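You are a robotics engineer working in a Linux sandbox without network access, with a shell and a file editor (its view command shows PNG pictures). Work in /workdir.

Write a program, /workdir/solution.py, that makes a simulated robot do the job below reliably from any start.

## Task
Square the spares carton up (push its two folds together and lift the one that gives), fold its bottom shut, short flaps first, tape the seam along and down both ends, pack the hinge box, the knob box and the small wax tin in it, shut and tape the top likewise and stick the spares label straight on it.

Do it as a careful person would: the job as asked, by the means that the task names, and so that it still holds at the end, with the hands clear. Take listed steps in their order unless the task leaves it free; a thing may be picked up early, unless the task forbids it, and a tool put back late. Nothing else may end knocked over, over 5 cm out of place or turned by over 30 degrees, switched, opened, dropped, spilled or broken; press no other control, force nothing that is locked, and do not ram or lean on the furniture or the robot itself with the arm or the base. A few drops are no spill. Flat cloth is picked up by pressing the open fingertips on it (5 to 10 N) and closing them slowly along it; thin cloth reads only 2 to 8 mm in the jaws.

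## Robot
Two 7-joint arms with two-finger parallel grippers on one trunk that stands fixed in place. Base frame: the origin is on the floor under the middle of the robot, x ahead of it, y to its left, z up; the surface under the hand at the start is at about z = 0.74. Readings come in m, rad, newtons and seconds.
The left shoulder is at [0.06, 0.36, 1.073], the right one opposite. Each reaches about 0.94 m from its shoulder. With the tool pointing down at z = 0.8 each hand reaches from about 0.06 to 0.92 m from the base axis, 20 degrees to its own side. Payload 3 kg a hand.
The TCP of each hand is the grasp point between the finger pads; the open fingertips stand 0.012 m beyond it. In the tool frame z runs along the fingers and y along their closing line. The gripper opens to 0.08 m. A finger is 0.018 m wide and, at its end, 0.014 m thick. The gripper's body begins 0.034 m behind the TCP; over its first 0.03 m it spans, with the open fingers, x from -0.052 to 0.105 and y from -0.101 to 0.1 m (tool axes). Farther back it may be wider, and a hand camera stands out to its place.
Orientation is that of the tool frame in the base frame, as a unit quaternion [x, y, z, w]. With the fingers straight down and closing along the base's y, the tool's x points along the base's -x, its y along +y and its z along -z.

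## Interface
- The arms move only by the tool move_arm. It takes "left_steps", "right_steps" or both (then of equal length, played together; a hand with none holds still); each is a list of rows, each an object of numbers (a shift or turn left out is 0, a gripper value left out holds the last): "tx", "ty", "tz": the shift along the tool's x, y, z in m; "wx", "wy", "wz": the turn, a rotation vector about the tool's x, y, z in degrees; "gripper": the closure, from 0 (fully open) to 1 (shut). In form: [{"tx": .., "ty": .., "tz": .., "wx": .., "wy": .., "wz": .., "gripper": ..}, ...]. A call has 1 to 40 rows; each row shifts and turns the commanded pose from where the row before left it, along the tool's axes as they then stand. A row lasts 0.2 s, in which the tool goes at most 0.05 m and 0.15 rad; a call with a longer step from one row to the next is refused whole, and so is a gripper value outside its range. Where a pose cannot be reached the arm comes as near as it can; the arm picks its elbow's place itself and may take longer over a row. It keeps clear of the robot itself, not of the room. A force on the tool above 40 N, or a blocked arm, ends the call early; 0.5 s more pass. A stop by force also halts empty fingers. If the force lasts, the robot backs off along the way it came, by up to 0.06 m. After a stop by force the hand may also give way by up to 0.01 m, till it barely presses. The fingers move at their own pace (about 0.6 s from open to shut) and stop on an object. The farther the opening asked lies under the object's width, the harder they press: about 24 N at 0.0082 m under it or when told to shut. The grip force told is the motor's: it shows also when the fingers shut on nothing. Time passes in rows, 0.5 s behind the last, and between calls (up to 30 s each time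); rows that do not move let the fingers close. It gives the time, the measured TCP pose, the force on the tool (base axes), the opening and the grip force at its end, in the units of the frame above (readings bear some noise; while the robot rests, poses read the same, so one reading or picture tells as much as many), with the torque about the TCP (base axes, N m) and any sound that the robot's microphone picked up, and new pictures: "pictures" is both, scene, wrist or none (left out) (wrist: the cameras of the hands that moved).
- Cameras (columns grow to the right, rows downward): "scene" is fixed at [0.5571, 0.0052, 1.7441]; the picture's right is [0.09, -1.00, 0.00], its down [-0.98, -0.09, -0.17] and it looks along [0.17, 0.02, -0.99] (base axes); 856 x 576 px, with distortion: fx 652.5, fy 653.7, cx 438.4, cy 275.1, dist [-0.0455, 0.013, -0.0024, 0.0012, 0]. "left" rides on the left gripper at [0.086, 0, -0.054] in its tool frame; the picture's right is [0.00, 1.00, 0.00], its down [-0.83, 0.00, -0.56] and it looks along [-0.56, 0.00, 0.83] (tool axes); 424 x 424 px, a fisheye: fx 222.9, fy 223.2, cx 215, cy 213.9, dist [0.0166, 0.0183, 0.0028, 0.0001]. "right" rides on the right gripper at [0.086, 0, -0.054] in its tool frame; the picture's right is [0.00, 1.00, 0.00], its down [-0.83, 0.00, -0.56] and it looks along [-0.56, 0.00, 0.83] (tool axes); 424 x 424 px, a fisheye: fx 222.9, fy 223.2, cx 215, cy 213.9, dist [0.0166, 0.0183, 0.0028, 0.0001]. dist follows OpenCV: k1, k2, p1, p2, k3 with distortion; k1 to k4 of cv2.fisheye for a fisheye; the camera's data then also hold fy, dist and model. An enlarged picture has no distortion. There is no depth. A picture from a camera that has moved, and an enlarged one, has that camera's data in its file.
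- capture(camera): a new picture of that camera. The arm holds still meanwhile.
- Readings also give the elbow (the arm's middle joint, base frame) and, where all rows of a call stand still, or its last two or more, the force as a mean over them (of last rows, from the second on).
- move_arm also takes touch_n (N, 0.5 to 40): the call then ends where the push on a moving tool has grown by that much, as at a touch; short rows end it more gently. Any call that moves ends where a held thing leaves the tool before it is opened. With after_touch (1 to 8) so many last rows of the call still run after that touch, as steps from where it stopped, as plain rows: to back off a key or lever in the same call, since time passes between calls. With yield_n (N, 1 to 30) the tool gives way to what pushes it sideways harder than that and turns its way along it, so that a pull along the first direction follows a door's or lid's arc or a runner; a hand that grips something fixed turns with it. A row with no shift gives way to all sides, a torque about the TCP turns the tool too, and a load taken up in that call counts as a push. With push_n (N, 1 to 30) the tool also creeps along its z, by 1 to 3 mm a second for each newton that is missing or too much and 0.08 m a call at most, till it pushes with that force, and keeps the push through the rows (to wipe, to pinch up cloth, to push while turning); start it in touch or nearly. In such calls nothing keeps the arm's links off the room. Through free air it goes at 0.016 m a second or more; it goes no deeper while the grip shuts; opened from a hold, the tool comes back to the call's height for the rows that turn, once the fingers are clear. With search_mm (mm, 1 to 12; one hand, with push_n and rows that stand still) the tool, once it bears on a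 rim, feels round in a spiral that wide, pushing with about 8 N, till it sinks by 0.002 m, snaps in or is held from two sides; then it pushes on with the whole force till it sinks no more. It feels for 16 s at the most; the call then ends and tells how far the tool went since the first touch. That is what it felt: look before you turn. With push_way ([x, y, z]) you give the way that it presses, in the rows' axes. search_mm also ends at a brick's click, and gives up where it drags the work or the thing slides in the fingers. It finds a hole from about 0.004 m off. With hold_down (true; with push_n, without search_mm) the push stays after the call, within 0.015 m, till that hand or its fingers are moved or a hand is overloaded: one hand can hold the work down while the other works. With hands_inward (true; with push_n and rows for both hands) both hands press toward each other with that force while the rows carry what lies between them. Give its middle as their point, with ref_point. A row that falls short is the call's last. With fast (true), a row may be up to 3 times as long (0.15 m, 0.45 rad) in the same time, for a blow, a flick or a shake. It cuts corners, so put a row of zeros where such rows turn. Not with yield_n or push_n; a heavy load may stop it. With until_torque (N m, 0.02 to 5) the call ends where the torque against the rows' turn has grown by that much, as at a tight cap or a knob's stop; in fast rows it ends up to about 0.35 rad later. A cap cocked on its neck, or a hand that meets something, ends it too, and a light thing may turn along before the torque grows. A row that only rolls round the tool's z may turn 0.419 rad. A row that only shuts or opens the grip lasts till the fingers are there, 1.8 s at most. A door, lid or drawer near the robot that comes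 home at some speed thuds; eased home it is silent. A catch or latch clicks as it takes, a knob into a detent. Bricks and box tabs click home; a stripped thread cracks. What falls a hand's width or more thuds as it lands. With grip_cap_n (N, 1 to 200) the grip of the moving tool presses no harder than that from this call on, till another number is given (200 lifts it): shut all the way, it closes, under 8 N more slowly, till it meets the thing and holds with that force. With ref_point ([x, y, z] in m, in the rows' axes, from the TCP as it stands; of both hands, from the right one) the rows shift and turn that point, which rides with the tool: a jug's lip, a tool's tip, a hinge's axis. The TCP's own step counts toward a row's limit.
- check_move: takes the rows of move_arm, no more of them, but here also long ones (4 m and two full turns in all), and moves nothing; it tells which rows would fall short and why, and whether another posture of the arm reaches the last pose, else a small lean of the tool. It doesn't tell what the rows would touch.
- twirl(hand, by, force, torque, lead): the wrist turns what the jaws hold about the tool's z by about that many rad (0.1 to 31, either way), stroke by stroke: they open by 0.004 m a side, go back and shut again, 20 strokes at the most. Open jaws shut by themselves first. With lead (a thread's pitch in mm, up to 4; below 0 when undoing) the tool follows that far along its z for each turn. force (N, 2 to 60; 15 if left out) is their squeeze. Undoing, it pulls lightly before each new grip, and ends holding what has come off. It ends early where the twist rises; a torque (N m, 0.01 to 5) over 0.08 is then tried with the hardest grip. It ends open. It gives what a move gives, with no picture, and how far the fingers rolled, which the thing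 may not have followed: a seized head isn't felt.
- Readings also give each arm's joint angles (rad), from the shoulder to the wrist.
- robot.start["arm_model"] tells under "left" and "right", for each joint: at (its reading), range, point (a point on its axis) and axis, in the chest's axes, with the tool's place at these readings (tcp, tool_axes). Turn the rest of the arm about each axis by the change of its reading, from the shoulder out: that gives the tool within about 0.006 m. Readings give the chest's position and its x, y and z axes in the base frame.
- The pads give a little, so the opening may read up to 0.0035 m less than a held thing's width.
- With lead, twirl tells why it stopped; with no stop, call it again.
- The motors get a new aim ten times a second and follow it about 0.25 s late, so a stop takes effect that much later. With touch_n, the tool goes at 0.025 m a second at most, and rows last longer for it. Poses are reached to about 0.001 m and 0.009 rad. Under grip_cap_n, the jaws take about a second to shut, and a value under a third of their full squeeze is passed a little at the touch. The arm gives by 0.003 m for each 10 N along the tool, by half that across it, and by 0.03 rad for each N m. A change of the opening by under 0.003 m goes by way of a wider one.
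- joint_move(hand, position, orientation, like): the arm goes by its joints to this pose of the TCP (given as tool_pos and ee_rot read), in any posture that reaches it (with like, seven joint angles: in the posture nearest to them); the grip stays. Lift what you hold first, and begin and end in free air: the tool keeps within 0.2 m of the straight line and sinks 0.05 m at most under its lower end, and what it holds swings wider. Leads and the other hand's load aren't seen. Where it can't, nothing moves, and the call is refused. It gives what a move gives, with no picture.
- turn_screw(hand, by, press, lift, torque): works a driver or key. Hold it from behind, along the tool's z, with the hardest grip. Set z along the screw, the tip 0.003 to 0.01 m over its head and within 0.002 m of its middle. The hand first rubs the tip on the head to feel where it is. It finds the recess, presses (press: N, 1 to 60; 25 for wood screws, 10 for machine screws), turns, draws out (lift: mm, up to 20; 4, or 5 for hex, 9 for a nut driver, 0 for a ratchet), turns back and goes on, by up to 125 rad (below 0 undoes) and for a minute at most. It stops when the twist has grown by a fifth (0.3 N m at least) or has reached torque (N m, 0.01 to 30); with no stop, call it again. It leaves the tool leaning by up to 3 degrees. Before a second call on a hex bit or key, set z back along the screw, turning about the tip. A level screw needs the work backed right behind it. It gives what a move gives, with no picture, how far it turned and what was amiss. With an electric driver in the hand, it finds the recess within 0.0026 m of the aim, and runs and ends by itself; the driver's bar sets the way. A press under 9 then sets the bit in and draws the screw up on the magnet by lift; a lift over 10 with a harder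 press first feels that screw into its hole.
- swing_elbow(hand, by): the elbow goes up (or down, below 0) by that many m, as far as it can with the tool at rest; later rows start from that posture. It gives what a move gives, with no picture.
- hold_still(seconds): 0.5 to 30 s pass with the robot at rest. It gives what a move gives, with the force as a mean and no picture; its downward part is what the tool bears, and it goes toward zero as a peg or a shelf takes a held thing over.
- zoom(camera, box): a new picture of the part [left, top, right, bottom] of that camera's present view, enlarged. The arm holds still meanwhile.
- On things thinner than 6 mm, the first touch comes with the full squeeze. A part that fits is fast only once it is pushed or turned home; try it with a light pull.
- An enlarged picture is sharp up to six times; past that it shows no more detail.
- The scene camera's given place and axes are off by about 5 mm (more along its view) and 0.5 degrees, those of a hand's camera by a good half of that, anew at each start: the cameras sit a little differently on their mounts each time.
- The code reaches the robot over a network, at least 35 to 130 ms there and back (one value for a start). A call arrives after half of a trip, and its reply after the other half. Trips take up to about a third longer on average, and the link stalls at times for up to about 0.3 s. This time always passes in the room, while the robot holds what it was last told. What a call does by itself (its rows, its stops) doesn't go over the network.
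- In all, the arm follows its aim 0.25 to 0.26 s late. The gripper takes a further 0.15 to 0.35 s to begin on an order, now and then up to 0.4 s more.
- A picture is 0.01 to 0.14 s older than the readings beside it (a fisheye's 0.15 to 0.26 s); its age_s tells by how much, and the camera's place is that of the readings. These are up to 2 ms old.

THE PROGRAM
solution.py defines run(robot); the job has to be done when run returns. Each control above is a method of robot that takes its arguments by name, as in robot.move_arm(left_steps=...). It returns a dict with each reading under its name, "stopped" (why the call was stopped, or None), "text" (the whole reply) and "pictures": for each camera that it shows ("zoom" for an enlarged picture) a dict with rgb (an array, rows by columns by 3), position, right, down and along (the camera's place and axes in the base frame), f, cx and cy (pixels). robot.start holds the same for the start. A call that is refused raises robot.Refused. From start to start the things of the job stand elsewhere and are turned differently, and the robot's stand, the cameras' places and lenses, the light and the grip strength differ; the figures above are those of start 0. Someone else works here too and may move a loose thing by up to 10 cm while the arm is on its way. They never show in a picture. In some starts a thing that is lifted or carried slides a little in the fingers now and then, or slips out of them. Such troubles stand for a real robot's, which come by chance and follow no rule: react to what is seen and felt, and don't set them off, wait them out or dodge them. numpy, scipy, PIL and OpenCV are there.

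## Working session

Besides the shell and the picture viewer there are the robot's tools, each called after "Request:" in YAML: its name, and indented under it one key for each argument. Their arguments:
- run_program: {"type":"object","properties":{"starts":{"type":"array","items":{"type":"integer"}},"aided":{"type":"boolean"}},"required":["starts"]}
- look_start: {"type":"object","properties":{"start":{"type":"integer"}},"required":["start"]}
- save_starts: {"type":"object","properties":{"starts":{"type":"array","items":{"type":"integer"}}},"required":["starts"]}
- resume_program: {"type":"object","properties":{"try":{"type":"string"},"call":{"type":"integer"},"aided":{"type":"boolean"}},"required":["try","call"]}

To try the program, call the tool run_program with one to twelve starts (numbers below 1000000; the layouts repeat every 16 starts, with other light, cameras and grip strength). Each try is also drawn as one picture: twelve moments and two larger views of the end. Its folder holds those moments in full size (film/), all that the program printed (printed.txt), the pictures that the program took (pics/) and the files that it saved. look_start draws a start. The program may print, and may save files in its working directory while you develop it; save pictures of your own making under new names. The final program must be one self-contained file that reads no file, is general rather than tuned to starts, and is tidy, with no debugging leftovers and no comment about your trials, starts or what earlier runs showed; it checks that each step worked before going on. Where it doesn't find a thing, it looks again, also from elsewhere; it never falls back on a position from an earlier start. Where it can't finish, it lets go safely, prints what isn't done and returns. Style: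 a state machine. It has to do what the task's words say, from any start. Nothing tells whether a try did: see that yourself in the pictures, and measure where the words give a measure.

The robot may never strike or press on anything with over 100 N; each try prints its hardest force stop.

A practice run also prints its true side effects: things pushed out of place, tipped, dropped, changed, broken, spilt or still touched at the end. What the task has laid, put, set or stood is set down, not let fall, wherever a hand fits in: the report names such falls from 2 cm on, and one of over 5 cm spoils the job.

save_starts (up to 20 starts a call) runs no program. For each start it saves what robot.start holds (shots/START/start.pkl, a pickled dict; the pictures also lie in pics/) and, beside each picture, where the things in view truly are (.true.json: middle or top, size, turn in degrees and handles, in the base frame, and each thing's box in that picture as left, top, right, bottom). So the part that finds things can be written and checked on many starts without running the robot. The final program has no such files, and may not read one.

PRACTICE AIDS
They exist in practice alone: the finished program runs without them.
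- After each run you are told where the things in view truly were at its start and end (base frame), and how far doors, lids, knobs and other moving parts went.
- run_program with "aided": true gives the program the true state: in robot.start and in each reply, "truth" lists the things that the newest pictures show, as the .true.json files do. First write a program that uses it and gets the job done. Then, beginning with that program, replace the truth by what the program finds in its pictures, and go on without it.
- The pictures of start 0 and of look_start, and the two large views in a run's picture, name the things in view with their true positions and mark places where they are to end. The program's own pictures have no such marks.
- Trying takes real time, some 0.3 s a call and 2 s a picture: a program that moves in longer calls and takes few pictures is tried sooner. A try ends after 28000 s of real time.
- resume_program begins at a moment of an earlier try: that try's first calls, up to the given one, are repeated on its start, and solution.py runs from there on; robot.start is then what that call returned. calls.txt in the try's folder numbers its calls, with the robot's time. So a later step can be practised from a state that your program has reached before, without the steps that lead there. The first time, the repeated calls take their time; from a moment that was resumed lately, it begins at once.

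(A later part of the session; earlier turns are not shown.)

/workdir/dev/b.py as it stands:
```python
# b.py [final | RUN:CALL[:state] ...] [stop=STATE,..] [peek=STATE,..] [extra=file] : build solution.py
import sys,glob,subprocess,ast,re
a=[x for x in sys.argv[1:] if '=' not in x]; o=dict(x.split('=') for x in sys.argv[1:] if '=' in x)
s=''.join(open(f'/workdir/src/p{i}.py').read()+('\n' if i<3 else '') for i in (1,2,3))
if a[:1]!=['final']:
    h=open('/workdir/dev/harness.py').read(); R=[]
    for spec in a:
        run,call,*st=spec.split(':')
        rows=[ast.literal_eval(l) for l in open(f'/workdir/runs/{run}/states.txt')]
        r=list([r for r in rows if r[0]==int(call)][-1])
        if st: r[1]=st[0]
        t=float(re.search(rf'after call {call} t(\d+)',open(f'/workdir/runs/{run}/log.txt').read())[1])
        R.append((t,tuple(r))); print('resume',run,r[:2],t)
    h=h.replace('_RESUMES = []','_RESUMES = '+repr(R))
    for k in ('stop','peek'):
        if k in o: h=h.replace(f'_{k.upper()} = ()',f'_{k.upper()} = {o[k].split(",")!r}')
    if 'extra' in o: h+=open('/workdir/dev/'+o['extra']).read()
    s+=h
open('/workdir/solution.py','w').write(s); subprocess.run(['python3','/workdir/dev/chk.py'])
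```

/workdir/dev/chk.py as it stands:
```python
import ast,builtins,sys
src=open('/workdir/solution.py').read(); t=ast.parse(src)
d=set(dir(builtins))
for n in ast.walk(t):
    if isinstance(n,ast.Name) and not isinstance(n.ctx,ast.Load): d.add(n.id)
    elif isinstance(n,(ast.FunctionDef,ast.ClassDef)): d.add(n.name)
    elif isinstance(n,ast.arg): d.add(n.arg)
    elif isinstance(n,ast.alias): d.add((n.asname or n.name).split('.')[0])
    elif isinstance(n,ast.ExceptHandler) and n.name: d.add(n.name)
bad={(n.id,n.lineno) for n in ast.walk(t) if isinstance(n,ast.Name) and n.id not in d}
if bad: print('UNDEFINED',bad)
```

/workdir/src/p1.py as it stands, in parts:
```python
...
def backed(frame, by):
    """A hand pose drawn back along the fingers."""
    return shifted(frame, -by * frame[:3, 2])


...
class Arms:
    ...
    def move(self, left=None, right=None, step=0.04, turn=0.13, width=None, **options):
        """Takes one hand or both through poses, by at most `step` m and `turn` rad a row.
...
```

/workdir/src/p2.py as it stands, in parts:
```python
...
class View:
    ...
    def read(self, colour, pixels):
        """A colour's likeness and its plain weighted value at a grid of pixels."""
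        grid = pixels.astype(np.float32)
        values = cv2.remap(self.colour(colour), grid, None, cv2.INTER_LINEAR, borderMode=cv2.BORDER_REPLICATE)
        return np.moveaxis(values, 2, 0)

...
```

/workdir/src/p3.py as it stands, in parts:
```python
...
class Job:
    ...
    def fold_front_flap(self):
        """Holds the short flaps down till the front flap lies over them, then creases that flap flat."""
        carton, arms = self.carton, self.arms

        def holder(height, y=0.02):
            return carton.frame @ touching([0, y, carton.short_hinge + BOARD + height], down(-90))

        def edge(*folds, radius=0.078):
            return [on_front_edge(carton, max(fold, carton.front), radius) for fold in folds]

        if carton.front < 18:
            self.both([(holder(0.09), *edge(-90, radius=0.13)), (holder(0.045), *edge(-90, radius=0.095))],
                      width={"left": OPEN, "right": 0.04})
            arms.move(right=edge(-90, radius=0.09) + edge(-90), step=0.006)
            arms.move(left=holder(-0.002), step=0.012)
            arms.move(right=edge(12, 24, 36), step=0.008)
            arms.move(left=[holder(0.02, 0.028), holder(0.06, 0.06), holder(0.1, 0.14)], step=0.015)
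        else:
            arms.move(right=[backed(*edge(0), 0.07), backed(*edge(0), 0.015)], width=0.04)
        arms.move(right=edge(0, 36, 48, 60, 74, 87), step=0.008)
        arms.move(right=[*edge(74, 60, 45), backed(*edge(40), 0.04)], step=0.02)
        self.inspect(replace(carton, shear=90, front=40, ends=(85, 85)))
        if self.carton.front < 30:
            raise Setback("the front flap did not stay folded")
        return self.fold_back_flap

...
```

```bash
cd /workdir; for r in 219 200; do python3 dev/lg.py 040_start$r s; awk '/STATE fold_front_flap/{c++} c==1' runs/040_start$r/log.txt | head -34 | grep -v "fit \|views" | sed 's/ \+/ /g' | cut -c1-170; done; grep -n -B6 -A16 "held thing left" runs/040_start200/log.txt | sed 's/ \+/ /g' | cut -c1-170 | head -40
```

```text
survey@0 clear_space@6 clear_space@17 place_flat@17 square_up@25 stand_up@38 fold_short_flaps@47 turn_lengthwise@52 spread_back_flap@61 fold_front_flap@66 
   72 t176 fold_front_flap:1132 R[.644 -.078 1.006] f[-.2 0. 9.2] w40.0 STOP row 18 (right hand): the force on the tool passed its limit at 45 N (the readings are fro

   SETBACK fold_front_flap: Setback('the arm stopped in row 18 (right hand): the force on the tool passed its limit at 45 N (the readings are from after the stop); the commanded pose is now the measured one')
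take_stock@74 turn_lengthwise@78 fold_front_flap@86 
   92 t226 fold_front_flap:1132 R[.646 -.081 1.007] f[3.7 -1. 8.] w40.2 STOP row 12 (right hand): the force on the tool passed its limit at 51 N (the readings are fro

   SETBACK fold_front_flap: Setback('the arm stopped in row 12 (right hand): the force on the tool passed its limit at 51 N (the readings are from after the stop); the commanded pose is now the measured one')

STATE fold_front_flap after call 66 t159 inverted
 67 t163 fold_front_flap:1124 L[ 0.637 -0.026 0.977] f[ 0.7 -0.4 -0.7] w79.9 R[ 0.639 -0.137 1.026] f[ 0.4 -0.3 0.2] w40.3
 T in[ 0.634 -0.047 0.916] y0 bbf-29 lbf66 rbf65 lw86
 68 t164 fold_front_flap:1126 R[ 0.64 -0.141 1.014] f[ 0.4 -0.4 5.6] w40.2
 T in[ 0.634 -0.047 0.916] y0 bbf-29 lbf66 rbf65 lw86
 69 t166 fold_front_flap:1127 L[ 0.638 -0.027 0.933] f[ 1. -0.4 2.5] w79.8
 T in[ 0.635 -0.05 0.916] y0 rbf89 lbf89 bbf-33 lw88
 70 t168 fold_front_flap:1128 R[ 0.639 -0.091 1.001] f[-0.3 -0.9 7. ] w40.0
 T in[ 0.635 -0.046 0.916] y0 fbf33 rbf89 lbf89 bbf-31 lw88
 71 t172 fold_front_flap:1129 L[0.638 0.094 1.034] f[0.9 0.3 0.6] w79.7
 T in[ 0.635 -0.046 0.916] y0 fbf33 bbf-29 rbf82 lbf88 lw88
 72 t176 fold_front_flap:1132 R[ 0.644 -0.078 1.006] f[-0.2 0. 9.2] w40.0 STOP row 18 (right hand): the force on the tool passed its limit at 45 N (the readings are fro
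 T in[ 0.641 -0.004 0.916] y0 fbf16 bbf-29 rbf72 lbf88 lw88 ftf-6 btf6
SETBACK fold_front_flap: Setback('the arm stopped in row 18 (right hand): the force on the tool passed its limit at 45 N (the readings are from after the stop); the comma
 73 t177 let_go:709<run:686<run:1513 L[0.637 0.094 1.071] f[ 0.9 -0.9 -0.2] w79.7
 T in[ 0.641 -0.004 0.916] y0 fbf16 bbf-29 rbf72 lbf88 lw88 ftf-6
 74 t179 let_go:709<run:686<run:1513 R[ 0.643 -0.076 1.065] f[ 0.3 -0.3 0. ] w40.1
 T in[ 0.64 -0.004 0.916] y0 fbf15 bbf-29 rbf72 lbf88 lw88 ftf-5 btf6
STATE take_stock after call 74 t179 inverted
survey@0 clear_space@6 
   15 t36 set_down:842 L[.718 .27 .827] f[.5 -.1 -1.1] w.0 STOP row 7 (left hand): the held thing left the tool; the commanded pose is now the measured o

   SETBACK clear_space: Setback('the arm stopped in row 7 (left hand): the held thing left the tool; the commanded pose is now the measured one')
take_stock@17 clear_space@26 clear_space@38 clear_space@49 place_flat@49 square_up@57 stand_up@70 fold_short_flaps@80 turn_lengthwise@85 spread_back_flap@94 fold_front_flap@99 fold_back_flap@108 
   110 t271 fold_back_flap:1151 R[.646 -.058 .954] f[1.6 -4.5 2.] w60.8 STOP row 5 (right hand): the force on the tool passed its limit at 41 N (the readings are from

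   SETBACK fold_back_flap: Setback('the arm stopped in row 5 (right hand): the force on the tool passed its limit at 41 N (the readings are from after the stop); the commanded pose is now the measured one')
take_stock@112 turn_lengthwise@116 fold_front_flap@124 
   130 t324 fold_front_flap:1132 R[.647 -.076 1.006] f[2.9 -.5 5.9] w40.2 STOP row 14 (right hand): the force on the tool passed its limit at 48 N (the readings are fro

   SETBACK fold_front_flap: Setback('the arm stopped in row 14 (right hand): the force on the tool passed its limit at 48 N (the readings are from after the stop); the commanded pose is now the measured one')
take_stock@132 turn_lengthwise@136 fold_front_flap@144 
   150 t378 fold_front_flap:1132 R[.646 -.084 1.006] f[1.2 -1.4 4.6] w40.1 STOP row 13 (right hand): the force on the tool passed its limit at 43 N (the readings are fro

   SETBACK fold_front_flap: Setback('the arm stopped in row 13 (right hand): the force on the tool passed its limit at 43 N (the readings are from after the stop); the commanded pose is now the measured one')

STATE fold_front_flap after call 99 t237 inverted
 100 t245 fold_front_flap:1124 L[ 0.643 -0.031 0.979] f[0.1 0.3 0.3] w79.9 R[ 0.638 -0.142 1.028] f[-0.4 -1. 0.7] w40.3
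 T in[ 0.637 -0.053 0.916] y-2 bbf-30 rbf66 lbf65 lw86
 101 t246 fold_front_flap:1126 R[ 0.638 -0.142 1.015] f[-4.4 -1.8 11.4] w40.3
 T in[ 0.637 -0.053 0.916] y-2 bbf-30 rbf66 lbf65 lw86
 102 t248 fold_front_flap:1127 L[ 0.642 -0.03 0.934] f[0.1 1.1 3.3] w79.7
 T in[ 0.638 -0.054 0.916] y-2 rbf89 lbf89 bbf-32 lw88
 103 t251 fold_front_flap:1128 R[ 0.64 -0.095 1. ] f[-0.9 -1.8 8.7] w40.3
 T in[ 0.638 -0.054 0.916] y-2 fbf36 rbf90 lbf90 bbf-33 lw88
 104 t254 fold_front_flap:1129 L[0.646 0.089 1.034] f[ 0.7 -0.1 -0.4] w79.5
 T in[ 0.638 -0.053 0.916] y-2 fbf37 bbf-30 rbf83 lbf88 lw88
 105 t260 fold_front_flap:1132 R[ 0.641 -0.06 0.937] f[ 0.1 -1.6 0.6] w40.1
 T in[0.642 0.035 0.916] y-2 fbf18 bbf-29 lbf88 rbf74 lw88
 106 t262 fold_front_flap:1133 R[ 0.638 -0.111 1.026] f[-0.1 -1. 0.5] w40.1
 T in[0.642 0.035 0.916] y-2 bbf-29 fbf18 rbf74 lbf88 lw88
 T in[0.642 0.035 0.916] y-2 bbf-29 lbf88 fbf18 rbf74 lw88
STATE fold_back_flap after call 108 t265 inverted
 109 t270 fold_back_flap:1150 L[0.648 0.183 0.986] f[-3.3 10.7 14.9] w39.9 R[ 0.642 -0.069 0.958] f[ -3.2 -10.7 19.1] w57.0
 T in[0.642 0.033 0.916] y-2 fbf19 bbf-41 lbf88 rbf74 lw87
 110 t271 fold_back_flap:1151 R[ 0.646 -0.058 0.954] f[ 1.6 -4.5 2. ] w60.8 STOP row 5 (right hand): the force on the tool passed its limit at 41 N (the readings are from
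 T in[0.644 0.046 0.919] y-2 fbf18 bbf-33 rbf74 lbf88 lw88
SETBACK fold_back_flap: Setback('the arm stopped in row 5 (right hand): the force on the tool passed its limit at 41 N (the readings are from after the stop); the command
 111 t273 let_go:709<run:686<run:1513 L[0.65 0.186 1.069] f[-0.4 -1.7 0.2] w39.7
 T in[0.643 0.05 0.916] y-2 fbf18 bbf-29 rbf74 lbf88 lw88
 112 t275 let_go:709<run:686<run:1513 R[ 0.645 -0.056 1.071] f[ 0.1 -0.3 0.5] w57.4
 T in[0.643 0.05 0.916] y-2 fbf18 bbf-29 rbf74 lbf88 lw88
STATE take_stock after call 112 t275 inverted
23- 10 t26 rest:233<views:725<close_in:762 L[0.682 0.134 0.893] f[-0.3 -0.2 -0.6] w80.2
24- fit blue [ 0.679 0.132 73.791 0.74 ] score 1.00 from [ 0.683 0.135 73.802]
25- 11 t28 pick_up:818<clear_space:937 L[0.679 0.133 0.807] f[ 1. -1.2 0.8] w74.3
26- 12 t30 pick_up:819<clear_space:937 L[0.68 0.132 0.772] f[ 0.2 -0.2 0.1] w74.3
27- 13 t32 grip:228<pick_up:821<clear_space:937 L[0.68 0.132 0.772] f[ 0.2 -1. -0.3] w51.7 g38
28- 14 t34 pick_up:826<clear_space:937 L[0.679 0.132 0.832] f[ 1. -0.4 -2. ] w51.7
29: 15 t36 set_down:842<clear_space:939 L[0.718 0.27 0.827] f[ 0.5 -0.1 -1.1] w0.0 STOP row 7 (left hand): the held thing left the tool; the commanded pose is now the mea
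30:SETBACK clear_space: Setback('the arm stopped in row 7 (left hand): the held thing left the tool; the commanded pose is now the measured one')
31- 16 t39 let_go:709<run:686<run:1513 L[0.718 0.27 1.071] f[-0.2 -0.2 0.3] w0.0
32- 17 t40 let_go:709<run:686<run:1513 R[ 0.551 -0.381 1.1 ] f[-0.8 0.8 0.3] w79.9
33-STATE take_stock after call 17 t40 
34- 18 t44 views:724<table_views:732<find:749 L[0.61 0.26 1.128] f[-0.5 0.1 -1.2] w0.0 R[ 0.609 -0.26 1.127] f[-0.2 0. -0.2] w79.9
35- 19 t45 rest:233<views:725<table_views:732 L[0.61 0.26 1.127] f[ 0.4 0.7 -0.2] w0.0 R[ 0.609 -0.26 1.127] f[-0.7 0.2 0.5] w79.9
36- fit red [ 0.71 -0.572 99.613 0.74 ] score 0.80 from [ 0.714 -0.572 99.612]
37- fit green [ 0.778 0.135 108.986 0.74 ] score 0.93 from [ 0.778 0.135 107.99 ]
38- fit blue [ 0.686 0.151 74.799 0.74 ] score 0.98 from [ 0.679 0.132 73.791]
39- fit yellow [ 0.582 0.277 -0.089 0.74 ] score 0.62 from [ 0.584 0.278 -0.138]
40- fit yellow [ 0.584 0.278 -0.451 0.74 ] score 0.97 from [ 0.584 0.278 -0.138]
41- 20 t48 views:724<inspect:773<sees_tube:1017 L[ 0.639 -0.031 1.175] f[ 0.2 0.9 -0.2] w0.0 R[ 0.638 -0.335 1.175] f[ 1. -0.8 -0.7] w79.9
42- 21 t49 rest:233<views:725<inspect:773 L[ 0.639 -0.031 1.174] f[ 0.2 -0.7 -0.3] w0.0 R[ 0.638 -0.335 1.174] f[0.1 0.3 0.1] w79.9
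43- 22 t50 lift_elbow:240<inspect:776<sees_tube:1017 JM [ 0.6 0.2 0. 1.7 0.2 0.8 -0.6] -> [ 0.5 0.2 0. 1.7 0.3 0.9 -0.6]
44- 23 t54 views:724<inspect:773<sees_tube:1017 L[ 0.583 -0.084 1.175] f[0.1 0.5 0.1] w0.0 R[ 0.583 -0.284 1.175] f[ 0. -0.8 0. ] w79.9
45- 24 t55 rest:233<views:725<inspect:773 L[ 0.583 -0.084 1.175] f[-0.3 -0.6 -0.2] w0.0 R[ 0.583 -0.284 1.175] f[ 0. -1.2 -0.1] w79.9
46- 25 t60 views:724<table_views:732<find:749 L[0.609 0.261 1.127] f[-0.1 0.1 0.3] w0.0 R[ 0.609 -0.26 1.128] f[-0.2 0.3 -0.5] w79.9
```

```bash
cd /workdir; grep -l "held thing left" runs/*/log.txt; grep -h -B7 -A3 "held thing left" runs/03*/log.txt | sed 's/ \+/ /g' | cut -c1-170 | head -24; python3 dev/lg.py 040_start200 f shaded | awk '$1==108 || $1==116'
```

```text
runs/036_start213/log.txt
runs/040_start200/log.txt
 263 t640 views:711<close_in:749<pick_up:803 R[ 0.658 -0.411 0.89 ] f[ 0.6 0.3 -0.3] w80.1
 264 t641 rest:232<views:712<close_in:749 R[ 0.658 -0.411 0.891] f[ 0.2 -1.4 -0.1] w80.1
 fit red [ 0.653 -0.372 79.963 0.74 ] score 0.46 from [ 0.652 -0.371 79.169]
 fit red [ 0.653 -0.372 79.963 0.74 ] score 0.46 from [ 0.649 -0.373 80. ]
 265 t643 pick_up:805<tape_seam:1155 R[ 0.663 -0.408 0.802] f[-0.7 0.3 0.4] w43.8
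 266 t645 pick_up:806<tape_seam:1155 R[ 0.662 -0.41 0.769] f[-0.1 -0.4 0.1] w43.8
 267 t646 grip:227<pick_up:808<tape_seam:1155 R[ 0.663 -0.41 0.769] f[ 0.1 0.9 -1. ] w22.0
 268 t649 pick_up:813<tape_seam:1155 R[ 0.663 -0.41 0.828] f[-0.7 0. -0.8] w0.2 STOP row 7 (right hand): the held thing left the tool; the commanded pose is now the measu
SETBACK tape_seam: Setback('the arm stopped in row 7 (right hand): the held thing left the tool; the commanded pose is now the measured one')
 269 t652 let_go:694<run:674<run:1435 L[ 0.61 -0.001 1.067] f[ 0.5 0.3 -0.3] w31.5
 270 t655 let_go:694<run:674<run:1435 R[ 0.664 -0.41 1.07 ] f[-0.2 0. -0.2] w0.2
STATE take_stock after call 270 t655 upright
108 fit shaded card [.644 .036 -1.637 86.909 14.416 -12.946 84.622 85.468] score .67 from [.641 .009 -1.838]
108 fit shaded card [.644 .033 -1.45 86.173 38.515 -27.974 84.454 84.986] score .68 from [.644 .036 -1.637]
108 fit shaded card [.644 .034 -1.006 86.009 -2.507 -26.969 81.41 67.659] score .63 from [.644 .036 -1.637]
116 fit shaded card [.645 .052 -2.275 86.449 14.584 -25.523 79.409 85.497] score .65 from [.644 .033 -1.45]
116 fit shaded card [.646 .052 -2.207 86.889 -2.502 -25.33 74.003 67.543] score .54 from [.644 .033 -1.45]
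116 fit shaded card [.646 .052 -2.341 87.02 -2.502 -24.925 73.761 67.519] score .56 from [.644 .033 -1.45]
116 fit shaded card [.645 .052 -2.336 86.54 14.471 -25.254 79.135 84.472] score .66 from [.644 .033 -1.45]
116 fit shaded card [.645 .052 -2.577 86.647 14.616 87.916 85.109 87.06] score .53 from [.644 .033 -1.45]
116 fit shaded card [.645 .052 -2.26 86.443 14.593 -25.461 79.455 85.524] score .65 from [.644 .033 0.]
116 fit shaded card [.645 .049 -2.445 86.599 -2.482 4.401 2.86 .994] score .65 from [.644 .033 -1.45]
116 fit shaded card [.645 .052 -2.275 86.449 14.584 -25.523 79.409 85.497] score .65 from [.644 .033 -1.45]
116 fit shaded card [.645 .05 -1.706 85.712 15.778 -27.917 84.372 85.136] score .66 from [.645 .052 -2.336]
116 fit shaded card [.646 .051 -1.764 86.265 -2.501 -26.557 77.253 67.57] score .55 from [.645 .052 -2.336]
116 fit shaded card [.646 .053 -2.379 87.065 -2.502 -24.917 73.216 67.543] score .56 from [.645 .052 -2.336]
116 fit shaded card [.645 .05 -1.703 85.733 15.696 -27.834 84.173 84.171] score .67 from [.645 .052 -2.336]
116 fit shaded card [.645 .05 -4.848 89.019 54.239 89.434 85.126 87.384] score .45 from [.645 .052 -2.336]
116 fit shaded card [.645 .052 -2.375 86.395 72.067 93.167 92.067 89.926] score .46 from [.645 .052 -2.336]
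116 fit shaded card [.645 .05 -1.706 85.712 15.778 -27.917 84.372 85.136] score .66 from [.645 .052 -2.336]
116 fit shaded card [.645 .05 -1.706 85.712 15.778 -27.917 84.372 85.136] score .66 from [.645 .052 -2.336]
116 fit shaded card [.645 .05 -1.706 85.712 15.778 -27.917 84.372 85.136] score .66 from [.645 .052 -2.336]
116 fit shaded card [.645 .049 -2.487 86.638 -2.482 4.388 2.8 1.] score .64 from [.645 .052 -2.336]
116 fit shaded card [.645 .05 -1.706 85.712 15.778 -27.917 84.372 85.136] score .66 from [.645 .052 -2.336]
```

```bash
cd /workdir; python3 - <<'EOF'
p='/workdir/src/p3.py'; s=open(p).read()
s=s.replace('''            arms.move(right=[backed(*edge(0), 0.07), backed(*edge(0), 0.015)], width=0.04)
        arms.move(right=edge(0, 36, 48, 60, 74, 87), step=0.008)
''','''            arms.move(right=[backed(*edge(0), 0.07), backed(*edge(0), 0.015)], width=0.04)
            arms.move(right=edge(0, 36), step=0.008)
        arms.move(right=edge(48, 60, 74, 87), step=0.008)
''')
open(p,'w').write(s)
EOF
python3 dev/b.py peek=fold_front_flap,fold_back_flap extra=x2.py
```

```text
(no output)
```

Request:
run_program:
  starts: [219,213,208]
  aided: true

```text
start 219: the program ran to its end; ended at 825 s after 380 calls; force stops 1, the hardest at 44 N; side effects: none; picture: runs/041_start219/film.png
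truly, at the start (base frame, m): spares carton middle [0.7, 0.0, 0.742], turned -90.0 degrees; hinge box middle [0.707, 0.26, 0.755], turned 89.0 degrees; spares carton inside top [0.655, 0.0, 0.823], turned -90.0 degrees; knob box middle [0.576, 0.214, 0.758], turned -70.0 degrees; small wax tin middle [0.835, 0.223, 0.757], turned -30.0 degrees; spares label middle [0.815, -0.4, 0.815], turned -90.0 degrees; spares carton back bottom flap middle [0.609, -0.16, 0.751], turned to 0.0 degrees (shut 90.0, open 0.0); spares carton back wall middle [0.7, -0.16, 0.751], turned to 178.0 degrees (shut 90.0, open 0.0); red tape gun middle [0.635, -0.466, 0.769], turned 82.0 degrees; spares carton left bottom flap middle [0.613, 0.03, 0.748], turned to 0.0 degrees (shut 90.0, open 0.0); spares carton front bottom flap middle [0.609, 0.0, 0.742], turned to 0.0 degrees (shut 90.0, open 0.0); spares carton back top flap middle [0.791, -0.16, 0.751], turned to 0.0 degrees (shut 90.0, open 0.0); spares carton left wall middle [0.7, 0.03, 0.748], turned to 2.0 degrees (shut 90.0, open 0.0); label feeder middle [0.841, -0.4, 0.777], turned -90.0 degrees; spares carton front top flap middle [0.791, 0.0, 0.742], turned to 0.0 degrees (shut 90.0, open 0.0); spares carton left top flap middle [0.787, 0.03, 0.748], turned to 0.0 degrees (shut 90.0, open 0.0)
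truly, at the end (base frame, m): spares carton middle [0.647, -0.133, 0.792], turned -180.0 degrees; spares label middle [0.815, -0.4, 0.815], turned -90.0 degrees; red tape gun middle [0.635, -0.454, 0.769], turned 84.0 degrees; label feeder middle [0.841, -0.4, 0.777], turned -90.0 degrees; spares carton back top flap middle [0.64, -0.01, 0.843], turned to 90.3 degrees (shut 90.0, open 0.0); spares carton back wall middle [0.64, 0.03, 0.792], turned to 92.4 degrees (shut 90.0, open 0.0); spares carton right top flap middle [0.572, -0.05, 0.839], turned to 90.0 degrees (shut 90.0, open 0.0)
truly, parts that move: spares carton back bottom flap turns from 90 (shut) to 0 (open) degrees: 0 at the start, -60.8 to 90.3 on the way, 90 at the end; spares carton back wall turns from 90 (shut) to 0 (open) degrees: 178 at the start, 45 to 178 on the way, 92.4 at the end; spares carton left bottom flap turns from 90 (shut) to 0 (open) degrees: 0 at the start, 0 to 126.8 on the way, 89.7 at the end; spares carton front bottom flap turns from 90 (shut) to 0 (open) degrees: 0 at the start, -10 to 90.3 on the way, 90 at the end; spares carton back top flap turns from 90 (shut) to 0 (open) degrees: 0 at the start, -61.6 to 90.3 on the way, 90.3 at the end; spares carton left wall turns from 90 (shut) to 0 (open) degrees: 2 at the start, 2 to 135 on the way, 87.6 at the end; spares carton front top flap turns from 90 (shut) to 0 (open) degrees: 0 at the start, -10.4 to 90.3 on the way, 90.3 at the end; spares carton left top flap turns from 90 (shut) to 0 (open) degrees: 0 at the start, -1.4 to 126.6 on the way, 90 at the end
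fold_back_flap: the arm stopped in row 2 (right hand): the held thing left the tool; the commanded pose is now the measured one
tape_seam: the left hand fell short of its aim
tape_seam: the arm stopped in row 4 (right hand): the force on the tool passed its limit at 44 N (the readings are from after the stop); the commanded pose is now the measured one
Not done: fold the bottom shut, tape the bottom, tape the top, stick the label on.

start 213: the program ran to its end; ended at 547 s after 247 calls; force stops 2, the hardest at 40 N; side effects: none; picture: runs/041_start213/film.png
truly, at the start (base frame, m): spares carton middle [0.691, 0.095, 0.742], turned -83.0 degrees; hinge box middle [0.897, 0.145, 0.755], turned -113.0 degrees; spares carton inside top [0.647, 0.089, 0.823], turned -83.0 degrees; knob box middle [0.699, 0.306, 0.758], turned 179.0 degrees; small wax tin middle [0.914, 0.37, 0.757], turned 154.0 degrees; spares label middle [0.84, -0.263, 0.815], turned -113.0 degrees; spares carton back bottom flap middle [0.62, -0.076, 0.751], turned to 0.0 degrees (shut 90.0, open 0.0); spares carton back wall middle [0.711, -0.064, 0.751], turned to 178.0 degrees (shut 90.0, open 0.0); red tape gun middle [0.65, -0.374, 0.769], turned 78.0 degrees; spares carton back top flap middle [0.802, -0.053, 0.751], turned to 0.0 degrees (shut 90.0, open 0.0); label feeder middle [0.864, -0.273, 0.777], turned -113.0 degrees; spares carton front bottom flap middle [0.6, 0.083, 0.742], turned to 0.0 degrees (shut 90.0, open 0.0); spares carton left bottom flap middle [0.601, 0.113, 0.748], turned to 0.0 degrees (shut 90.0, open 0.0); spares carton left wall middle [0.687, 0.124, 0.748], turned to 2.0 degrees (shut 90.0, open 0.0); spares carton front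 top flap middle [0.782, 0.106, 0.742], turned to 0.0 degrees (shut 90.0, open 0.0); spares carton left top flap middle [0.774, 0.135, 0.748], turned to 0.0 degrees (shut 90.0, open 0.0)
truly, at the end (base frame, m): spares carton middle [0.639, -0.08, 0.871], turned 1.0 degrees; hinge box middle [0.822, 0.448, 0.755], turned -96.0 degrees; spares carton inside top [0.638, 0.002, 0.916], turned 1.0 degrees; knob box middle [0.693, 0.324, 0.758], turned 180.0 degrees; small wax tin middle [0.694, 0.448, 0.757], turned 162.0 degrees; spares label middle [0.84, -0.263, 0.815], turned -113.0 degrees; spares carton front bottom flap middle [0.639, -0.039, 0.922], turned to 90.2 degrees (shut 90.0, open 0.0); spares carton back bottom flap middle [0.644, 0.043, 0.922], turned to 90.2 degrees (shut 90.0, open 0.0); spares carton left bottom flap middle [0.57, 0.0, 0.918], turned to 89.9 degrees (shut 90.0, open 0.0); spares carton right bottom flap middle [0.713, 0.004, 0.918], turned to 89.9 degrees (shut 90.0, open 0.0); spares carton back wall middle [0.644, 0.084, 0.871], turned to 92.3 degrees (shut 90.0, open 0.0); spares carton right wall middle [0.753, 0.003, 0.871], turned to 87.7 degrees (shut 90.0, open 0.0); spares carton left wall middle [0.53, 0.001, 0.871], turned to 87.7 degrees (shut 90.0, open 0.0); spares carton front top flap middle [0.639, -0.08, 0.78], turned to -0.1 degrees (shut 90.0, open 0.0); spares carton back top flap middle [0.644, 0.083, 0.78], turned to 1.5 degrees (shut 90.0, open 0.0); spares carton left top flap middle [0.529, 0.001, 0.784], turned to -1.1 degrees (shut 90.0, open 0.0)
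truly, parts that move: spares carton back bottom flap turns from 90 (shut) to 0 (open) degrees: 0 at the start, -63.7 to 90.3 on the way, 90.2 at the end; spares carton back wall turns from 90 (shut) to 0 (open) degrees: 178 at the start, 45 to 178 on the way, 92.3 at the end; spares carton back top flap turns from 90 (shut) to 0 (open) degrees: 0 at the start, -0.3 to 3.4 on the way, 1.5 at the end; spares carton front bottom flap turns from 90 (shut) to 0 (open) degrees: 0 at the start, -8.6 to 90.3 on the way, 90.2 at the end; spares carton left bottom flap turns from 90 (shut) to 0 (open) degrees: 0 at the start, 0 to 127.1 on the way, 89.9 at the end; spares carton left wall turns from 90 (shut) to 0 (open) degrees: 2 at the start, 2 to 135 on the way, 87.7 at the end; spares carton front top flap turns from 90 (shut) to 0 (open) degrees: 0 at the start, -2.1 to 4.1 on the way, -0.1 at the end; spares carton left top flap turns from 90 (shut) to 0 (open) degrees: 0 at the start, -1.3 to 0 on the way, -1.1 at the end
clear_space: the hinge box is out of reach
tape_seam: the left hand fell short of its aim
spread_back_flap: the arm stopped in row 10 (right hand): the force on the tool passed its limit at 40 N (the readings are from after the stop); the commanded pose is now the measured one
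spread_back_flap: the arm stopped in row 9 (right hand): the force on the tool passed its limit at 40 N (the readings are from after the stop); the commanded pose is now the measured one
Not done: tape the bottom, pack the carton, fold the top shut, tape the top, stick the label on.

start 208: the program ran to its end; ended at 486 s after 225 calls; force stops 3, the hardest at 47 N; side effects: none; picture: runs/041_start208/film.png
truly, at the start (base frame, m): spares carton middle [0.72, 0.141, 0.742], turned -107.0 degrees; hinge box middle [0.613, 0.335, 0.755], turned 121.0 degrees; spares carton inside top [0.677, 0.153, 0.823], turned -107.0 degrees; knob box middle [0.754, 0.341, 0.758], turned 162.0 degrees; small wax tin middle [0.837, -0.102, 0.757], turned 72.0 degrees; spares label middle [0.828, -0.288, 0.815], turned -80.0 degrees; red tape gun middle [0.639, -0.333, 0.769], turned 92.0 degrees; spares carton back wall middle [0.674, -0.013, 0.751], turned to 178.0 degrees (shut 90.0, open 0.0); spares carton right bottom flap middle [0.582, -0.016, 0.745], turned to -0.0 degrees (shut 90.0, open 0.0); spares carton back bottom flap middle [0.586, 0.014, 0.751], turned to 0.0 degrees (shut 90.0, open 0.0); spares carton back top flap middle [0.761, -0.039, 0.751], turned to 0.0 degrees (shut 90.0, open 0.0); spares carton left bottom flap middle [0.645, 0.195, 0.748], turned to 0.0 degrees (shut 90.0, open 0.0); spares carton front bottom flap middle [0.632, 0.167, 0.742], turned to 0.0 degrees (shut 90.0, open 0.0); label feeder middle [0.854, -0.284, 0.777], turned -80.0 degrees; spares carton left wall middle [0.728, 0.169, 0.748], turned to 2.0 degrees (shut 90.0, open 0.0); spares carton front top flap middle [0.807, 0.114, 0.742], turned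 to 0.0 degrees (shut 90.0, open 0.0)
truly, at the end (base frame, m): spares carton middle [0.639, -0.046, 0.871], turned 1.0 degrees; hinge box middle [0.619, 0.396, 0.755], turned 127.0 degrees; spares carton inside top [0.638, 0.035, 0.916], turned 1.0 degrees; knob box middle [0.77, 0.394, 0.758], turned 167.0 degrees; small wax tin middle [0.695, 0.518, 0.757], turned 113.0 degrees; spares label middle [0.828, -0.288, 0.815], turned -80.0 degrees; spares carton front bottom flap middle [0.638, -0.006, 0.922], turned to 90.3 degrees (shut 90.0, open 0.0); spares carton back bottom flap middle [0.644, 0.077, 0.922], turned to 90.2 degrees (shut 90.0, open 0.0); spares carton left bottom flap middle [0.57, 0.033, 0.918], turned to 90.0 degrees (shut 90.0, open 0.0); spares carton right bottom flap middle [0.712, 0.038, 0.918], turned to 90.0 degrees (shut 90.0, open 0.0); spares carton back wall middle [0.643, 0.117, 0.871], turned to 92.4 degrees (shut 90.0, open 0.0); spares carton left wall middle [0.529, 0.034, 0.871], turned to 87.6 degrees (shut 90.0, open 0.0); spares carton right wall middle [0.753, 0.037, 0.871], turned to 87.6 degrees (shut 90.0, open 0.0); spares carton front top flap middle [0.639, -0.047, 0.78], turned to -0.4 degrees (shut 90.0, open 0.0); spares carton back top flap middle [0.643, 0.117, 0.78], turned to 1.0 degrees (shut 90.0, open 0.0); spares carton left top flap middle [0.528, 0.034, 0.784], turned to -1.1 degrees (shut 90.0, open 0.0)
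truly, parts that move: spares carton back wall turns from 90 (shut) to 0 (open) degrees: 178 at the start, 45 to 178 on the way, 92.4 at the end; spares carton right bottom flap turns from 90 (shut) to 0 (open) degrees: -0 at the start, -0 to 126.2 on the way, 90 at the end; spares carton back bottom flap turns from 90 (shut) to 0 (open) degrees: 0 at the start, -62.8 to 90.3 on the way, 90.2 at the end; spares carton back top flap turns from 90 (shut) to 0 (open) degrees: 0 at the start, -0.4 to 4.2 on the way, 1 at the end; spares carton left bottom flap turns from 90 (shut) to 0 (open) degrees: 0 at the start, 0 to 127.9 on the way, 90 at the end; spares carton front bottom flap turns from 90 (shut) to 0 (open) degrees: 0 at the start, -9.9 to 90.3 on the way, 90.3 at the end; spares carton left wall turns from 90 (shut) to 0 (open) degrees: 2 at the start, 2 to 135 on the way, 87.6 at the end; spares carton front top flap turns from 90 (shut) to 0 (open) degrees: 0 at the start, -1 to 2.8 on the way, -0.4 at the end
tape_seam: the arm stopped in row 3 (right hand): the force on the tool passed its limit at 47 N (the readings are from after the stop); the commanded pose is now the measured one
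spread_back_flap: the arm stopped in row 10 (right hand): the force on the tool passed its limit at 40 N (the readings are from after the stop); the commanded pose is now the measured one
spread_back_flap: the arm stopped in row 9 (right hand): the force on the tool passed its limit at 40 N (the readings are from after the stop); the commanded pose is now the measured one
Not done: tape the bottom, pack the carton, fold the top shut, tape the top, stick the label on.
```

```bash
cd /workdir; for r in 219 213 208; do python3 dev/lg.py 041_start$r s | cut -c1-330; done;  awk '/STATE fold_front_flap/{c++} c==1' runs/041_start219/log.txt | head -48 | tail -38| grep -v "fit \|views" | sed 's/ \+/ /g' | cut -c1-170
```

```text
survey@0 clear_space@6 clear_space@17 place_flat@17 square_up@25 stand_up@38 fold_short_flaps@47 turn_lengthwise@52 spread_back_flap@61 fold_front_flap@66 fold_back_flap@75 
   80 t194 fold_back_flap:1159 L[.637 -.019 .945] f[.9 2. 3.6] w39.8 R[.638 -.121 .918] f[1.8 -2.4 4.1] w56.5 STOP row 2 (right hand): the held thing left the tool; the commanded pose is now the measured

   SETBACK fold_back_flap: Setback('the arm stopped in row 2 (right hand): the held thing left the tool; the commanded pose is now the measured one')
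take_stock@82 tape_seam@87 
   SETBACK tape_seam: Setback('the left hand fell short of its aim')
take_stock@180 turn_over@184 spread_back_flap@195 pack@200 pack@219 pack@235 turn_crosswise@248 fold_short_flaps@257 turn_lengthwise@262 fold_front_flap@270 fold_back_flap@279 tape_seam@286 
   370 t796 go R[.478 -.053 .977] f[-1.2 -2.1 6.5] w35.7 HEARD rip STOP row 4 (right hand): the force on the tool passed its limit at 44 N (the readings are from

   SETBACK tape_seam: Setback('the arm stopped in row 4 (right hand): the force on the tool passed its limit at 44 N (the readings are from after the stop); the commanded pose is now the measured one')

survey@0 clear_space@6 clear_space@17 clear_space@26 
   SETBACK clear_space: Setback('the hinge box is out of reach')
take_stock@31 clear_space@40 clear_space@50 clear_space@61 clear_space@72 place_flat@72 square_up@81 stand_up@95 fold_short_flaps@104 turn_lengthwise@109 spread_back_flap@118 fold_front_flap@123 fold_back_flap@133 tape_seam@140 
   SETBACK tape_seam: Setback('the left hand fell short of its aim')
take_stock@233 spread_back_flap@237 
   238 t522 spread_back_flap:1105 L[.638 .066 .957] f[1.1 .6 -1.7] w39.7 R[.641 -.058 .937] f[-.7 .4 4.3] w39.8 STOP row 10 (right hand): the force on the tool passed its limit at 40 N (the readings are fro

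   SETBACK spread_back_flap: Setback('the arm stopped in row 10 (right hand): the force on the tool passed its limit at 40 N (the readings are from after the stop); the commanded pose is now the measured one')
take_stock@240 spread_back_flap@244 
   245 t543 spread_back_flap:1105 L[.639 .068 .953] f[.8 .4 -.7] w39.7 R[.644 -.056 .937] f[-.4 -.8 2.9] w39.7 STOP row 9 (right hand): the force on the tool passed its limit at 40 N (the readings are from

   SETBACK spread_back_flap: Setback('the arm stopped in row 9 (right hand): the force on the tool passed its limit at 40 N (the readings are from after the stop); the commanded pose is now the measured one')

survey@0 clear_space@6 clear_space@17 clear_space@28 clear_space@39 clear_space@50 place_flat@50 square_up@58 stand_up@72 fold_short_flaps@82 turn_lengthwise@87 spread_back_flap@96 fold_front_flap@101 fold_back_flap@110 tape_seam@117 
   201 t414 go R[.467 .033 1.054] f[-.6 -.5 6.1] w36.2 STOP row 3 (right hand): the force on the tool passed its limit at 47 N (the readings are from

   SETBACK tape_seam: Setback('the arm stopped in row 3 (right hand): the force on the tool passed its limit at 47 N (the readings are from after the stop); the commanded pose is now the measured one')
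take_stock@211 spread_back_flap@215 
   216 t461 spread_back_flap:1105 L[.636 .099 .954] f[-.3 -.4 -1.2] w40.0 R[.637 -.024 .937] f[1.5 .5 2.7] w40.0 STOP row 10 (right hand): the force on the tool passed its limit at 40 N (the readings are fro

   SETBACK spread_back_flap: Setback('the arm stopped in row 10 (right hand): the force on the tool passed its limit at 40 N (the readings are from after the stop); the commanded pose is now the measured one')
take_stock@218 spread_back_flap@222 
   223 t482 spread_back_flap:1105 L[.638 .099 .955] f[.8 -.1 -1.2] w40.0 R[.639 -.025 .937] f[-.6 .6 2.5] w39.7 STOP row 9 (right hand): the force on the tool passed its limit at 40 N (the readings are from

   SETBACK spread_back_flap: Setback('the arm stopped in row 9 (right hand): the force on the tool passed its limit at 40 N (the readings are from after the stop); the commanded pose is now the measured one')

 T in[ 0.636 -0.046 0.916] y0 fbf34 bbf-29 rbf82 lbf88 lw88
 72 t173 fold_front_flap:1133 R[ 0.64 -0.057 0.941] f[ 0.3 -0.4 4.4] w40.4
 T in[ 0.636 -0.047 0.916] y0 fbf88 rbf90 lbf90 bbf-29 lw88
 73 t175 fold_front_flap:1134 R[ 0.64 -0.106 1.028] f[-1. -0.7 -0.6] w40.4
 T in[ 0.635 -0.049 0.916] y0 fbf43 bbf-29 rbf84 lbf89 lw88
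 T in[ 0.635 -0.049 0.916] y0 bbf-29 fbf43 lbf89 rbf84 lw88
STATE fold_back_flap after call 75 t178 inverted
 76 t182 fold_back_flap:1151 L[0.637 0.094 0.978] f[ 0.2 -0.1 -0.1] w39.8 R[ 0.637 -0.143 0.948] f[-0.6 -0.1 -0.5] w56.2
 T in[ 0.635 -0.049 0.916] y0 fbf43 bbf-29 lbf89 rbf84 lw88
 77 t184 fold_back_flap:1152 R[ 0.639 -0.119 0.914] f[1.4 0.3 7.8] w57.0
 T in[ 0.636 -0.047 0.916] y0 fbf88 bbf-29 lbf90 rbf90 lw88
 78 t185 rest:233<fold_back_flap:1153 R[ 0.639 -0.119 0.914] f[ 0.3 -0.1 6.8] w57.1
 T in[ 0.636 -0.047 0.916] y0 fbf88 bbf-29 lbf90 rbf90 lw88
 79 t193 fold_back_flap:1157 L[ 0.637 -0.021 0.942] f[ 2.6 -1.2 3.9] w39.8
 T in[ 0.636 -0.048 0.916] y0 bbf87 fbf90 lbf90 rbf90 lw88
 80 t194 fold_back_flap:1159 L[ 0.637 -0.019 0.945] f[0.9 2. 3.6] w39.8 R[ 0.638 -0.121 0.918] f[ 1.8 -2.4 4.1] w56.5 STOP row 2 (right hand): the held thing left the too
 T in[ 0.636 -0.045 0.916] y0 bbf83 fbf84 lbf90 rbf90 lw88 btf4
SETBACK fold_back_flap: Setback('the arm stopped in row 2 (right hand): the held thing left the tool; the commanded pose is now the measured one')
 81 t196 let_go:709<run:686<run:1514 L[ 0.638 -0.021 1.067] f[-0.4 0.2 -0.1] w39.7
 T in[ 0.636 -0.045 0.916] y0 fbf83 lbf90 rbf89 bbf44 lw88
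 82 t198 let_go:709<run:686<run:1514 R[ 0.639 -0.119 1.069] f[-1. 0.4 -1. ] w56.2
 T in[ 0.636 -0.041 0.916] y0 bbf44 fbf52 lbf89 rbf89 lw88
STATE take_stock after call 82 t198 inverted
```

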